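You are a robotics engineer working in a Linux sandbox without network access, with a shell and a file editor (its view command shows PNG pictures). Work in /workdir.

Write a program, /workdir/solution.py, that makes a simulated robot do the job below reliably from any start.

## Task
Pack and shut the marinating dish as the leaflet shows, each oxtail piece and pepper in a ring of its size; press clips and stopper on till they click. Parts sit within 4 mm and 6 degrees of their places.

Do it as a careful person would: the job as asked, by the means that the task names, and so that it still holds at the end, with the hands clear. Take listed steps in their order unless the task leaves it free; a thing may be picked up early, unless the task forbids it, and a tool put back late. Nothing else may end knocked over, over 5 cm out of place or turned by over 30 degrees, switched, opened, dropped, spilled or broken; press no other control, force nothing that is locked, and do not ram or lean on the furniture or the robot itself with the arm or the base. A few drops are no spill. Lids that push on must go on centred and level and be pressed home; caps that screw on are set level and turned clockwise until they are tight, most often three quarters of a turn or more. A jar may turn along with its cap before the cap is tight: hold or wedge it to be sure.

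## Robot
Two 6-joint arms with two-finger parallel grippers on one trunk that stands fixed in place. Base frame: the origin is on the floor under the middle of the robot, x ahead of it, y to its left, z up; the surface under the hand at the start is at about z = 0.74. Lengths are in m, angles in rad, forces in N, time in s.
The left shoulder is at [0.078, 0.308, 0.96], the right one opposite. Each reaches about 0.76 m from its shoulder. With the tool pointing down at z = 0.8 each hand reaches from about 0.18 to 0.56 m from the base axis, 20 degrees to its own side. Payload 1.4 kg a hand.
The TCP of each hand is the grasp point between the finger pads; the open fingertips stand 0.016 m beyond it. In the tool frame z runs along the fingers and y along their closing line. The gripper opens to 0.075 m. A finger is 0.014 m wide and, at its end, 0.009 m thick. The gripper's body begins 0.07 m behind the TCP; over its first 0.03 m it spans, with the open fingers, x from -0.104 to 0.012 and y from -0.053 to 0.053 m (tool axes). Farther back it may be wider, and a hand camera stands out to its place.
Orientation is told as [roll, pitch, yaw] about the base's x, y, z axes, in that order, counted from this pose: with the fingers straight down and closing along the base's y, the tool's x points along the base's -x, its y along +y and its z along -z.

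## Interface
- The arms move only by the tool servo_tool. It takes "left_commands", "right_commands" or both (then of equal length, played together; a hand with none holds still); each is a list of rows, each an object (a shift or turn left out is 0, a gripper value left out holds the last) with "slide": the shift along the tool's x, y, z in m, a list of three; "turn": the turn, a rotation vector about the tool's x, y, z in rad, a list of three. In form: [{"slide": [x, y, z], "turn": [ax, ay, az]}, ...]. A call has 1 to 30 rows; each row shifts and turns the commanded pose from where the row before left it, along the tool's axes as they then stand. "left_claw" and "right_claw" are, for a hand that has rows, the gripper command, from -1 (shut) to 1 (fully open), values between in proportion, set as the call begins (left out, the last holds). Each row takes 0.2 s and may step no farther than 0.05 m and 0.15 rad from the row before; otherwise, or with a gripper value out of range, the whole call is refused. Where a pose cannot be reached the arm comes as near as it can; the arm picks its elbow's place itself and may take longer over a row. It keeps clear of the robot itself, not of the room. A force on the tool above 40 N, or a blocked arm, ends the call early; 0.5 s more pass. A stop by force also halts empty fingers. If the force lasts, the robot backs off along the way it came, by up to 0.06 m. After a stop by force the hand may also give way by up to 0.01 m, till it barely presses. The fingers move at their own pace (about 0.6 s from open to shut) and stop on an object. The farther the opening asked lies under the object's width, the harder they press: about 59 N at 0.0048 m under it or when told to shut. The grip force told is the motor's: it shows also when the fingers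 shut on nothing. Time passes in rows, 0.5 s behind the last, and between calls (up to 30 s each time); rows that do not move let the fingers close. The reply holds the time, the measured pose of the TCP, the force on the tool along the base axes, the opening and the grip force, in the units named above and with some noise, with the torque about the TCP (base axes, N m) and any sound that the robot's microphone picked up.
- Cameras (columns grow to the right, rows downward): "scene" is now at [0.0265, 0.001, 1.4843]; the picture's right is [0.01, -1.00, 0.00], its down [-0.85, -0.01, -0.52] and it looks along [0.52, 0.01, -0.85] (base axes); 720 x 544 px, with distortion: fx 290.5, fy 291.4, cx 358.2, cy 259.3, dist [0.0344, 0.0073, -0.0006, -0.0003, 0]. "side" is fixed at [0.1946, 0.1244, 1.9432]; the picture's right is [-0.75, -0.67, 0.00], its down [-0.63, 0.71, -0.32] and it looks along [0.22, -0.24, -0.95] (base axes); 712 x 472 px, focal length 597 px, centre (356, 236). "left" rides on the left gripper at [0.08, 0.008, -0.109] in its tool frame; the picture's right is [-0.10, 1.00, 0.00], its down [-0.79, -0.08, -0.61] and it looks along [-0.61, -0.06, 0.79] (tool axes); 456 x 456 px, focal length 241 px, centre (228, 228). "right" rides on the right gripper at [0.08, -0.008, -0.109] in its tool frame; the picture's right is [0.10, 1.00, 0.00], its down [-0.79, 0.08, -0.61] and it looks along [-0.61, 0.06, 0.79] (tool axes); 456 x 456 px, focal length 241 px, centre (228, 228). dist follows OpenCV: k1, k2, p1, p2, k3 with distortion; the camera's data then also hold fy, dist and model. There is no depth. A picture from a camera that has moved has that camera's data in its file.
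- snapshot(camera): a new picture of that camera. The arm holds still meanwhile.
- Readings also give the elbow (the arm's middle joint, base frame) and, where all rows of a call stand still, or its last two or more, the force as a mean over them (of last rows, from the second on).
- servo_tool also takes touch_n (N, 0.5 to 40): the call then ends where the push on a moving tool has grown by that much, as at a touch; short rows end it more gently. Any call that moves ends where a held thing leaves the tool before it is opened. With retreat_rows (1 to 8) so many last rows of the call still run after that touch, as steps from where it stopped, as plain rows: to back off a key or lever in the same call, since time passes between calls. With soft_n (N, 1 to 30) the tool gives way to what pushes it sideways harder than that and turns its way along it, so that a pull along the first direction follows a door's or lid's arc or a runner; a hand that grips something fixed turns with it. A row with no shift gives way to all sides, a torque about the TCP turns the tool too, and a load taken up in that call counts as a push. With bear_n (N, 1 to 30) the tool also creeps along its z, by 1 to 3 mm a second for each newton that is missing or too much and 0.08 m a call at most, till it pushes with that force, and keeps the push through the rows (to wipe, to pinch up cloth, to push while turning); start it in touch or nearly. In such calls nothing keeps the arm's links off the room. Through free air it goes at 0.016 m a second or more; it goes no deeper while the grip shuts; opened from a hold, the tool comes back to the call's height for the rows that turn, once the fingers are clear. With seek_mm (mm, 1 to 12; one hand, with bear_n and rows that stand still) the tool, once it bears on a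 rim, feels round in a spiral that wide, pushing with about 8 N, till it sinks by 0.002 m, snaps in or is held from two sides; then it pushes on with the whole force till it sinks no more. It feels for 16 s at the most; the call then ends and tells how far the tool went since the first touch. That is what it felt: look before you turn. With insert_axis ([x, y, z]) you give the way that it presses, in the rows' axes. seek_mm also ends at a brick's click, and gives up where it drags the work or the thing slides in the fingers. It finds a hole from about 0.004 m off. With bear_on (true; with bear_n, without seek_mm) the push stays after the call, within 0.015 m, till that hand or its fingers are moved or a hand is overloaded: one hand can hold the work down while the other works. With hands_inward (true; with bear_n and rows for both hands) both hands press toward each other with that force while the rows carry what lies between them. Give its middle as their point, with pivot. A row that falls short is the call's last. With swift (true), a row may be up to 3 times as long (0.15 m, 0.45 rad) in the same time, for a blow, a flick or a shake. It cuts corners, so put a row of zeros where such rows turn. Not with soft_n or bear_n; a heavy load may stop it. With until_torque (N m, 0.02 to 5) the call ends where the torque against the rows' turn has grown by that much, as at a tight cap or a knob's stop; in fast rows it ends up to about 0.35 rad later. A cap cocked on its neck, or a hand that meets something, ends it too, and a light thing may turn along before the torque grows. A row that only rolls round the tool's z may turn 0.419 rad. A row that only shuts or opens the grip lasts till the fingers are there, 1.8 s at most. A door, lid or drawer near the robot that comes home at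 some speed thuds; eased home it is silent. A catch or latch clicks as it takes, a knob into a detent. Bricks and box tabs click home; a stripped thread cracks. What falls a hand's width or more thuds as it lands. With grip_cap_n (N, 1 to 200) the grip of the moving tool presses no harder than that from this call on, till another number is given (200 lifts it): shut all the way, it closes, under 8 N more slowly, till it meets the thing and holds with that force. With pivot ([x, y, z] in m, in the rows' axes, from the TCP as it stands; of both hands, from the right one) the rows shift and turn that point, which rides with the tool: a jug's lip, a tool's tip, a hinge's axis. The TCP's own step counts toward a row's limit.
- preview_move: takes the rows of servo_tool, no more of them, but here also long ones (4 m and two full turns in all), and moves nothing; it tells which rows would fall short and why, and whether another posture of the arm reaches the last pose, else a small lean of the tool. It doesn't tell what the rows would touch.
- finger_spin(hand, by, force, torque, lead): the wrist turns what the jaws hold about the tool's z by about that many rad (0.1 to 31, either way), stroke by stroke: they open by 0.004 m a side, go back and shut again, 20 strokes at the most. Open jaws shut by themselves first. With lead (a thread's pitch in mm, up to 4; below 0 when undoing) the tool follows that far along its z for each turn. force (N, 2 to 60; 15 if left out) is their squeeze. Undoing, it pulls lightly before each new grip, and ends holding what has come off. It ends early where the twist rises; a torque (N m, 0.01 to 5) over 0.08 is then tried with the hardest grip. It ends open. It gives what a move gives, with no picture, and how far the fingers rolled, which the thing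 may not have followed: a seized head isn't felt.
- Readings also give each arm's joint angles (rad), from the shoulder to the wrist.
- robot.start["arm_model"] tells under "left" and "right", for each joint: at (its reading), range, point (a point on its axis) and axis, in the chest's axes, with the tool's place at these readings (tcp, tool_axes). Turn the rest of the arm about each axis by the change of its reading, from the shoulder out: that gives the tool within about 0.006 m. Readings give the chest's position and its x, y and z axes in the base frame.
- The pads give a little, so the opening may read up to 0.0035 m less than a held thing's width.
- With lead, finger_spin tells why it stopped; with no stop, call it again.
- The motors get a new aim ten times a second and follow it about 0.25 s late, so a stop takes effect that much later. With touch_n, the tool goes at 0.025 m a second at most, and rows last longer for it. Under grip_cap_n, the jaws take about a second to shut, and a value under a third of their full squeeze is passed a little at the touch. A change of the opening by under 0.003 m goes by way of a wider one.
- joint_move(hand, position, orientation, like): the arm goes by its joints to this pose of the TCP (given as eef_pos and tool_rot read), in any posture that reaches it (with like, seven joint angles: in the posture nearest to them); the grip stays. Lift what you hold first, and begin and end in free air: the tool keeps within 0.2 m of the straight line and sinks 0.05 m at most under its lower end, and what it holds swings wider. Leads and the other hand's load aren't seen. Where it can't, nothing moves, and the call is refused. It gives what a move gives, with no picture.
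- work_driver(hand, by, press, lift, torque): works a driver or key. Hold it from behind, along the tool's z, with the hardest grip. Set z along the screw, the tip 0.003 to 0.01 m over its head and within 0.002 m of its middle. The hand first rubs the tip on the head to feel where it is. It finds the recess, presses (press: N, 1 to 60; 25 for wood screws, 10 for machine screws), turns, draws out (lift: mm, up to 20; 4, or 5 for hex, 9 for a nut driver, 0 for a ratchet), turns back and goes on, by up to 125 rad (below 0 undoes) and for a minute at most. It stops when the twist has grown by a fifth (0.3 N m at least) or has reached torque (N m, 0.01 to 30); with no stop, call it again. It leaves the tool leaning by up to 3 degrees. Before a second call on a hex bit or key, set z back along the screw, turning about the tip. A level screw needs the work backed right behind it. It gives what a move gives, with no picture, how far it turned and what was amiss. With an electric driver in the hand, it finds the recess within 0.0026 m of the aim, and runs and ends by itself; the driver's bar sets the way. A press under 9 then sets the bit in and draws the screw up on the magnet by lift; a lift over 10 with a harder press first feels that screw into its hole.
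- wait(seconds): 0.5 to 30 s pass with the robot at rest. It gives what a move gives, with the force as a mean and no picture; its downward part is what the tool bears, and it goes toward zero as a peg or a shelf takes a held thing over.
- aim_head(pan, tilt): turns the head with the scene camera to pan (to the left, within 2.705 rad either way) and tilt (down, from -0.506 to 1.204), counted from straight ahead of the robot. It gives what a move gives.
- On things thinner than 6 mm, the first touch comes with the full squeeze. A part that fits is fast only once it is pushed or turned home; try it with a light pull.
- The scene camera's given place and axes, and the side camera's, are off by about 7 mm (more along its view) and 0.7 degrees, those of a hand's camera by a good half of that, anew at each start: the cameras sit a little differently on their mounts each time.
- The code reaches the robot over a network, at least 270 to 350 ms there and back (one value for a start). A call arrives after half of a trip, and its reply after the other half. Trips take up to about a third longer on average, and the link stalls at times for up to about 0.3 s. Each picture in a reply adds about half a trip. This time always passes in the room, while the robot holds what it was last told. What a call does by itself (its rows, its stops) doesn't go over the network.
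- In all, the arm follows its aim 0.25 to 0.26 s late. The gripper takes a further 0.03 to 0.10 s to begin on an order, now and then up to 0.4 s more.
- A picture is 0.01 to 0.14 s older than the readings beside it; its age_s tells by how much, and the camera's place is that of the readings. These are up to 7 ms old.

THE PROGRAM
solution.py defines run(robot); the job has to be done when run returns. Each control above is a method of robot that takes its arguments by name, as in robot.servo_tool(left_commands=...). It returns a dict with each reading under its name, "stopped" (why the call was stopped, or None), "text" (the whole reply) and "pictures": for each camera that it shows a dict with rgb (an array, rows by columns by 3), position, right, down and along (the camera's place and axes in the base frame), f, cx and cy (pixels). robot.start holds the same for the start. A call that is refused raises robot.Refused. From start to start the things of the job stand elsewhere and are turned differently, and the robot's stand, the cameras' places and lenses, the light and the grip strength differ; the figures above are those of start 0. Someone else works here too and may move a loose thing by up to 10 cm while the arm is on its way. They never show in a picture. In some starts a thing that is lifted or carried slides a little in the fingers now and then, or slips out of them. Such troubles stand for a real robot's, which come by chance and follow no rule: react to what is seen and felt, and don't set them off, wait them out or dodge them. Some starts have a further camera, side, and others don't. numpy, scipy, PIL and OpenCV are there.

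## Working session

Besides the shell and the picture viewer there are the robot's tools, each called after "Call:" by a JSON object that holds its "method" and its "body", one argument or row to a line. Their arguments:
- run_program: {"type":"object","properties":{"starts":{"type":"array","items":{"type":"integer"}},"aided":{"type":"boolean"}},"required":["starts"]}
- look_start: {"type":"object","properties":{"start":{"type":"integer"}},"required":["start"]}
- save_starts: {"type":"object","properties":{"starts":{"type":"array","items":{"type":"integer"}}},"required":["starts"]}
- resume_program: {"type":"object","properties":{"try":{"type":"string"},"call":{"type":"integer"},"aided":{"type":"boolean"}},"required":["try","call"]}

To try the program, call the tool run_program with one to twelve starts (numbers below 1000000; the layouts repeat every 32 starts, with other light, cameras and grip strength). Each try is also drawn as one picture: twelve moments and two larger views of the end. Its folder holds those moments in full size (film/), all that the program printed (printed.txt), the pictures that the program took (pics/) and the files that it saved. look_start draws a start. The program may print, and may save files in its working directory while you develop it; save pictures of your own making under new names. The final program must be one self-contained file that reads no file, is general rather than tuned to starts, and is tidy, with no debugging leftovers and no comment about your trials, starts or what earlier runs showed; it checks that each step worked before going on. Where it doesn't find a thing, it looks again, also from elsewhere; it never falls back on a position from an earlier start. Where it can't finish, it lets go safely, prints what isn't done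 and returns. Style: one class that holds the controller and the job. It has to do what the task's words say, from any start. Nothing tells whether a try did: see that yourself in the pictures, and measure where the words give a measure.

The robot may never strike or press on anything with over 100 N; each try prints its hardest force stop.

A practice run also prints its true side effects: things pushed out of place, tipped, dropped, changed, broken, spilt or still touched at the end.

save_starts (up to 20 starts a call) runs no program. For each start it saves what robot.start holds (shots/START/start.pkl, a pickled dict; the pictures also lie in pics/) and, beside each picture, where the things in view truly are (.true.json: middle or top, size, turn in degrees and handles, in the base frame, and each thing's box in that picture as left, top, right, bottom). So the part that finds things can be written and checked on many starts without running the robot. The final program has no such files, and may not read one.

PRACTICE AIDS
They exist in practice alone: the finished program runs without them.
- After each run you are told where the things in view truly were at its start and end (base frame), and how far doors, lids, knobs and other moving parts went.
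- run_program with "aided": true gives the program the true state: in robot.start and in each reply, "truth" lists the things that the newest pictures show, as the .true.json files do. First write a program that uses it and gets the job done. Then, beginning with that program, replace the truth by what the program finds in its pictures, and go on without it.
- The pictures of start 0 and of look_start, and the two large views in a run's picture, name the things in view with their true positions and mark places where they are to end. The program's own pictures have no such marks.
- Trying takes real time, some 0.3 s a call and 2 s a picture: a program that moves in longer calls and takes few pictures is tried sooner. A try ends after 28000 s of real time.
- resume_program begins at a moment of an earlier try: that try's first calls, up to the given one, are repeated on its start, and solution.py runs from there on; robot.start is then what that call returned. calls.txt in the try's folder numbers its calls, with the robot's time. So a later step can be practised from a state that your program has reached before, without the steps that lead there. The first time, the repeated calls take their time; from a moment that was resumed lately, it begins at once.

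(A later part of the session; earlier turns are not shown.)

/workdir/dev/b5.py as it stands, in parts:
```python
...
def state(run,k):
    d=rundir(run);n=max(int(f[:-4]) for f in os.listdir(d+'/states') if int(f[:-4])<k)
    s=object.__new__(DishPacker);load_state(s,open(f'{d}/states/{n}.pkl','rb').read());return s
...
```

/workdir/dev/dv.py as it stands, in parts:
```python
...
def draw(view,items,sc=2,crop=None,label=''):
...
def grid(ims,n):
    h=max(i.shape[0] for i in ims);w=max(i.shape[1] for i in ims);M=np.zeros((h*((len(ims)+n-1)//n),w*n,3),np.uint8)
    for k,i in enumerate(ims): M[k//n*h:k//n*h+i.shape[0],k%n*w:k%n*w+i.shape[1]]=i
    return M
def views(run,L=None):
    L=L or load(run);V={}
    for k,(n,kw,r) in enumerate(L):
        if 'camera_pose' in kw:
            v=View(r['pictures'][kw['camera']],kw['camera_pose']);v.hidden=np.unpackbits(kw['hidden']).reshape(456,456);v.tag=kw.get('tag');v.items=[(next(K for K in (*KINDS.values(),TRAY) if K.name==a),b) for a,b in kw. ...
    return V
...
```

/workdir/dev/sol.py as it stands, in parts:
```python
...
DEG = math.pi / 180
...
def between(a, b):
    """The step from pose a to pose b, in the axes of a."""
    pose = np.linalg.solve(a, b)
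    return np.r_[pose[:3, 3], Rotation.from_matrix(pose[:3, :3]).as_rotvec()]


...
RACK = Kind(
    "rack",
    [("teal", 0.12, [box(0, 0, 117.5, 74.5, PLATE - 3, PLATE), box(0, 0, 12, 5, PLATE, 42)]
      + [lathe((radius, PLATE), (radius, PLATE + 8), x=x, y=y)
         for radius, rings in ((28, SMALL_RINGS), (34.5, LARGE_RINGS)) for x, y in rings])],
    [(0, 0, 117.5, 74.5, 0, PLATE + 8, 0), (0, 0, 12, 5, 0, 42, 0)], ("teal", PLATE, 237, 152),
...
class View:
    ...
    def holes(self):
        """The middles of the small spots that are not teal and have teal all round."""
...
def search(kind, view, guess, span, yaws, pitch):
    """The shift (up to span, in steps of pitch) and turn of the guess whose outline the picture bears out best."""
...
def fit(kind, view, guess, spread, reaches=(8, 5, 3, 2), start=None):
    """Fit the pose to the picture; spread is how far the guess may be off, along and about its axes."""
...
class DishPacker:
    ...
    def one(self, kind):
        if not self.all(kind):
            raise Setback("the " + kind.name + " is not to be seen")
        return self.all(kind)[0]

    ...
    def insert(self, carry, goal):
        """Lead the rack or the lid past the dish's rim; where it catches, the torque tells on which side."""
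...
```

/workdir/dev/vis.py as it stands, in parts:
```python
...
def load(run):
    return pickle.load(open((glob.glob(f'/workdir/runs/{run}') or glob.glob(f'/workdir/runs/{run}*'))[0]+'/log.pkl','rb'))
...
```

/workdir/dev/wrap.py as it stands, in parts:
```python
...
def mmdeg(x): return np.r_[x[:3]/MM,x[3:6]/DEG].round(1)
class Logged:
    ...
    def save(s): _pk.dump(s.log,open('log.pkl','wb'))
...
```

View /workdir/dev/img/m.png

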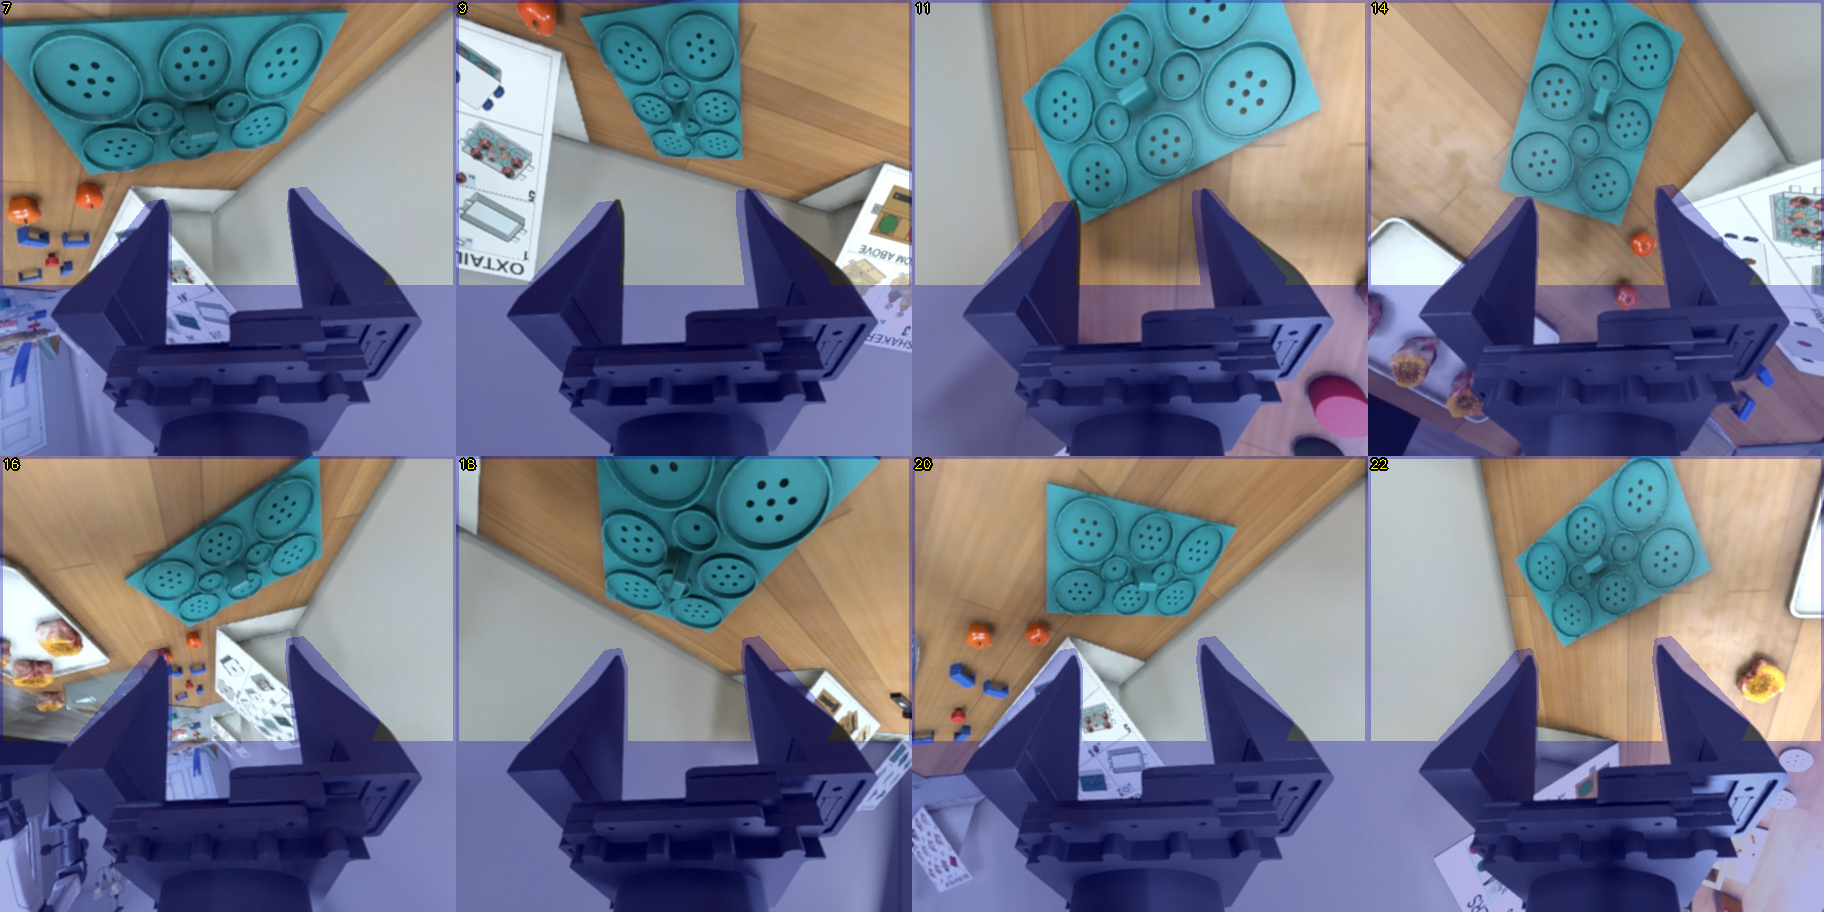

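```bash
cd /workdir/dev; head -c 900 ../runs/030_start74/notes.txt | cut -c1-200; cat > /tmp/t9.py <<'E'
import sys;sys.path.insert(0,'/workdir/dev')
from b5 import *
run='030_start74';L=load(run);V=views(run,L);s=state(run,7);rack=s.one(RACK);pose=rack.pose;ims=[]
for k in list(V)[:8]:
    view=V[k]
    g=search(RACK, view, pose, 0.05, np.arange(-12, 13, 3) * DEG, 0.005)
    spread = [0.02, 0.02, 0.02, 0.07, 0.07, 0.1]
    g2 = fit(RACK, view, g, spread, (12, 10, 8, 5, 3)).pose
    S = fit(RACK, view, g2, spread, (5, 3, 2, 2))
    print(k,mmdeg(between(pose,g)),mmdeg(between(pose,S.pose)),S.holes,round(S.support,2),len(view.holes()))
    ims.append(draw(view,[(RACK,S.pose),(RACK,pose)],1,label=k)[:290])
save(grid(ims,4))
E
python /tmp/t9.py
```

```text
4 11s survey 15 rack[18.0 14.1 0.0 -0.2] lid[13.4 0.7 0.0 0.0] dish[14.1 3.0 0.0 -0.1] pepp[13.6 8.6 0.0 -35.2] pepp[15.9 9.7 0.0 -69.6] larg[10.9 9.7 0.0 -11.1] larg[7.6 7.8 0.0 -10.5] larg[8.2 10.9 
5 11s survey 15 dish[14.1 3.0 0.0 -0.1] rack[18.0 14.1 0.0 -0.2] lid[13.4 0.7 0.0 0.0] pepp[13.6 8.6 0.0 -35.2] pepp[15.9 9.7 0.0 -69.6] larg[10.9 9.7 0.0 -11.1] larg[11.0 16.1 0.0 -11.8] larg[7.6 7.8
25 77s SETBACK the left camera cannot make out the rack
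27 84s survey 15 dish[14.1 3.0 0.0 -0.1] rack[18.0 14.1 0.0 -0.2] lid[13.4 0.7 0.0 0.0] pepp[13.6 8.6 0.0 -35.2] pepp[15.9 9
7 [22.4 -0.1  0.   0.  -0.   0. ] [22.4  1.6 -2.7 -1.   1.  -0.3] 12 0.9 18
9 [15.6 -2.3  0.   0.  -0.   0. ] [ 6.3 -0.6 -4.8  0.2 -1.1  0.1] 1 0.98 5
11 [13.4  4.4  0.   0.  -0.   0. ] [11.1  4.4  1.7  0.8 -0.7 -0.3] 35 0.99 37
14 [-2.3 -4.5  0.   0.  -0.   0. ] [-2.2 -2.5  1.1  0.2  0.3  0.6] 31 0.99 34
16 [-0. -0.  0.  0. -0.  0.] [-0.8 -0.7 -0.9 -0.4 -0.3 -0.1] 0 0.99 12
18 [ 2.3  4.5  0.   0.  -0.   0. ] [ 2.   1.8 -0.1 -0.2 -0.   0.3] 10 0.81 13
20 [ 2.3  4.5  0.   0.  -0.   0. ] [ 2.2  2.   1.  -0.1 -0.1 -0. ] 6 0.98 11
22 [ 2.3  4.5  0.   0.  -0.   0. ] [ 3.5  1.8 -1.  -0.1 -0.2 -0. ] 13 1.0 17
```

```bash
cd /workdir/runs; grep -E "PLAN|CONFIRM|CORRECT|INSPECTED|SETBACK|EXCEPT|!!|SIDESTEP" 030_start73/notes.txt | cut -c1-165 | grep -v "CONFIRM.*False $"
```

```text
19 50s PLAN rack [570.3 327.2 740.0] left seat [387.7 -67.0 746.0] cost 0.9 w10 face 0 tilt 8 spin 180   cpu 0.1
47 124s  CORRECT rack TRUE[0.1 -1.0 0.0 0.0] tilt 0 EST[0.5 -3.2 0.0]
61 160s  CONFIRM rack True TRUE[-0.1 2.0 0.0 0.0] tilt 0 EST[0.5 -0.3 0.0]
78 206s PLAN pepper [587.4 135.8 740.0] left seat [393.8 -35.6 753.0] cost 4.6 w31 face 30 tilt -8 spin 315   cpu 0.1
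111 288s SETBACK the pepper is not where it was put
111 288s  CONFIRM pepper False TRUE[-0.2 -2.6 0.0 16.0] tilt 0 EST[17.4 -17.4 0.0]
114 298s PLAN pepper [391.3 -28.5 753.0] right seat [390.2 -31.7 753.0] cost 3.1 w31 face 285 tilt 0 spin 300   cpu 0.1
137 354s  CONFIRM pepper True TRUE[1.3 -0.7 0.0 30.0] tilt 0 EST[0.6 -0.1 0.0]
139 357s  INSPECTED True est [1.1 -2.0 179.9] rack[-1.1 1.9 0.0] sc1.5/1.2
142 367s PLAN pepper [608.6 -47.6 740.0] right seat [388.9 -107.5 753.0] cost 10.7 w31 face 90 tilt -22 spin 90   cpu 2.4
169 439s  CONFIRM pepper True TRUE[0.6 -1.0 0.0 -70.0] tilt 0 EST[0.1 -1.3 0.0]
171 445s  INSPECTED True est [-0.2 -1.7 179.9] rack[-0.1 2.0 0.0] sc1.2/2.7 sc0.5/1.5
171 445s PLAN small oxtail [395.2 161.3 744.0] left seat [436.1 -73.3 753.0] cost 5.6 w43 face 225 tilt 16 spin 225   cpu 0.4
195 506s   SIDESTEP [-1.8 0.0 0.0]
210 547s  CONFIRM small oxtail True TRUE[0.0 -0.1 0.0 2.1] tilt 0 EST[0.0 -0.6 0.0]
214 563s  INSPECTED True est [-0.2 -1.7 179.8] rack[-0.1 2.0 0.0] sm0.1/2.1 sc1.2/2.7 sc0.5/1.5
214 563s PLAN small oxtail [280.5 436.9 740.0] left seat [348.1 -66.6 753.0] cost 3.5 w43 face 330 tilt 16 spin 120   cpu 0.2
239 626s  CONFIRM small oxtail True TRUE[-0.9 -0.9 0.0 0.2] tilt 0 EST[-1.3 -0.7 0.0]
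242 638s  INSPECTED True est [-0.3 -1.5 179.8] rack[-0.1 2.0 0.0] sm1.3/3.0 sm0.1/2.1 sc1.2/2.7 sc0.5/1.5
242 638s PLAN large oxtail [395.7 236.4 744.0] left seat [348.7 -142.9 753.0] cost 5.2 w48 face 165 tilt -8 spin 345   cpu 1.6
263 695s   SIDESTEP [0.5 -1.7 0.0]
276 727s  CORRECT large oxtail TRUE[-2.1 2.7 0.0 3.9] tilt 0 EST[-2.6 2.8 0.0]
290 761s  CONFIRM large oxtail True TRUE[-0.2 0.1 0.0 3.9] tilt 0 EST[-0.4 0.7 0.0]
293 775s  INSPECTED True est [-0.2 -1.8 179.8] rack[-0.1 2.0 0.0] la0.3/2.2 sm1.3/3.0 sm0.1/2.1 sc1.2/2.7 sc1.5/0.5
293 775s PLAN large oxtail [328.4 160.3 744.0] right seat [424.4 -148.3 753.0] cost 5.3 w48 face 15 tilt -8 spin 225   cpu 0.7
322 844s  CORRECT large oxtail TRUE[-3.4 -1.5 -2.0 3.5] tilt 5 EST[-2.2 -1.0 0.0]
336 878s  CONFIRM large oxtail True TRUE[-1.3 -0.7 0.0 3.5] tilt 0 EST[-1.6 -0.8 0.0]
340 886s  INSPECTED True est [-0.0 -2.4 -180.0] rack[-0.1 2.0 0.0] la0.9/2.4 la1.5/3.4 sm1.3/3.0 sm0.1/2.1 sc1.2/2.7 sc1.5/0.5
340 886s PLAN large oxtail [350.7 308.2 744.0] left seat [434.5 -0.3 753.0] cost 3.4 w48 face 345 tilt -8 spin 315   cpu 0.5
369 958s  CORRECT large oxtail TRUE[4.6 -1.3 0.0 3.2] tilt 0 EST[4.0 -0.7 0.0]
383 991s  CONFIRM large oxtail True TRUE[1.7 0.0 0.0 3.2] tilt 0 EST[0.5 1.0 0.0]
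389 1014s  INSPECTED True est [-0.4 -1.7 179.8] rack[-0.1 2.0 0.0] la1.7/1.4 la0.9/2.4 la1.5/3.4 sm1.3/3.0 sm0.1/2.1 sc1.2/2.7 sc1.5/0.5
389 1014s PLAN large oxtail [389.1 434.0 740.0] left seat [358.0 7.1 753.0] cost 2.7 w48 face 165 tilt -8 spin 255   cpu 0.1
420 1093s  CORRECT large oxtail TRUE[1.9 -1.0 0.0 4.6] tilt 0 EST[2.3 0.5 0.0]
433 1127s  CONFIRM large oxtail True TRUE[0.7 -0.3 0.0 3.6] tilt 0 EST[1.1 0.6 0.0]
436 1139s  INSPECTED True est [-0.2 -1.4 -179.8] rack[-0.1 2.0 0.0] la1.7/1.4 la0.9/2.4 la1.5/3.4 la0.8/2.6 sm1.3/3.0 sm0.1/2.1 sc1.2/2.7 sc1.5/0.5
436 1139s PLAN lid [466.8 -331.2 740.0] right seat [390.2 -69.6 792.0] cost 0.1 w40 face 225 tilt 0 spin 0   cpu 0.0
458 1188s  CONFIRM lid True TRUE[1.1 -0.9 1.0 0.0] tilt 0 EST[1.4 -1.4 0.0]
458 1188s PLAN clip [577.6 -130.2 740.0] right seat [364.3 73.6 786.0] cost 4.3 w37 face 270 tilt 16 spin 0   cpu 1.8
475 1222s   !! snap 
479 1228s  CONFIRM clip True TRUE[0.8 0.9 7.0 0.0] tilt 1 EST[-0.0 -0.0 0.0]
479 1228s PLAN clip [521.4 -57.3 740.0] right seat [415.8 -211.2 786.0] cost 4.7 w37 face 270 tilt 8 spin 180   cpu 0.8
495 1261s   !! snap 
499 1267s  CONFIRM clip True TRUE[-0.1 -1.2 6.0 0.0] tilt 1 EST[0.0 0.0 0.0]
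499 1267s PLAN clip [532.1 -188.3 740.0] right seat [340.3 -207.2 786.0] cost 3.0 w37 face 270 tilt 0 spin 0   cpu 0.5
540 1350s  CONFIRM clip False TRUE[-0.9 3.4 11.0 1.0] tilt 1 EST[-0.0 -0.0 0.0]
540 1350s PLAN clip [340.4 -208.2 786.0] right seat [340.4 -208.2 786.0] cost 4.6 w37 face 270 tilt 0 spin 0   cpu 0.2
580 1426s  CONFIRM clip False TRUE[-1.0 4.4 8.0 1.0] tilt 19 EST[-0.0 -0.0 0.0]
580 1426s PLAN clip [340.6 -208.0 786.0] right seat [340.6 -208.0 786.0] cost 4.5 w37 face 270 tilt 0 spin 0   cpu 0.3
600 1463s   !! pop 
620 1501s  CONFIRM clip False TRUE[-1.0 5.4 11.0 -0.0] tilt 15 EST[-0.0 -0.0 0.0]
645 1566s   !! snap 
646 1569s PLAN clip [340.8 -208.2 786.0] right seat [342.0 -208.9 786.0] cost 4.7 w37 face 270 tilt 0 spin 0   cpu 0.2
657 1595s SETBACK the lid is not where it was seen
668 1627s PLAN clip [340.1 -211.7 786.0] right seat [340.8 -207.0 786.0] cost 3.3 w37 face 90 tilt 0 spin 0   cpu 0.6
699 1689s   !! snap 
700 1692s  CONFIRM clip True TRUE[-0.7 0.4 7.0 -1.0] tilt 16 EST[-0.0 -0.0 0.0]
700 1692s PLAN clip [508.9 139.7 740.0] left seat [435.7 64.7 786.0] cost 2.5 w37 face 270 tilt 0 spin 180   cpu 0.1
741 1781s  CONFIRM clip False TRUE[-0.9 3.4 9.0 1.0] tilt 1 EST[0.0 0.0 0.0]
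741 1781s PLAN clip [434.0 65.8 786.0] left seat [434.0 65.8 786.0] cost 3.3 w37 face 270 tilt 8 spin 180   cpu 0.2
761 1819s   !! pop 
772 1838s   !! snap 
773 1840s  CONFIRM clip True TRUE[-1.0 4.4 9.0 2.0] tilt 17 EST[0.0 0.0 0.0]
834 2004s   !! snap 
835 2007s PLAN stopper [601.8 -192.3 740.0] right seat [391.0 -69.8 813.5] cost 3.6 w22 face 105 tilt -8 spin 300   cpu 0.0
867 2073s   !! snap 
868 2075s  CONFIRM stopper True TRUE[0.0 0.0 5.5 48.0] tilt 2 EST[0.0 0.0 0.0]
```

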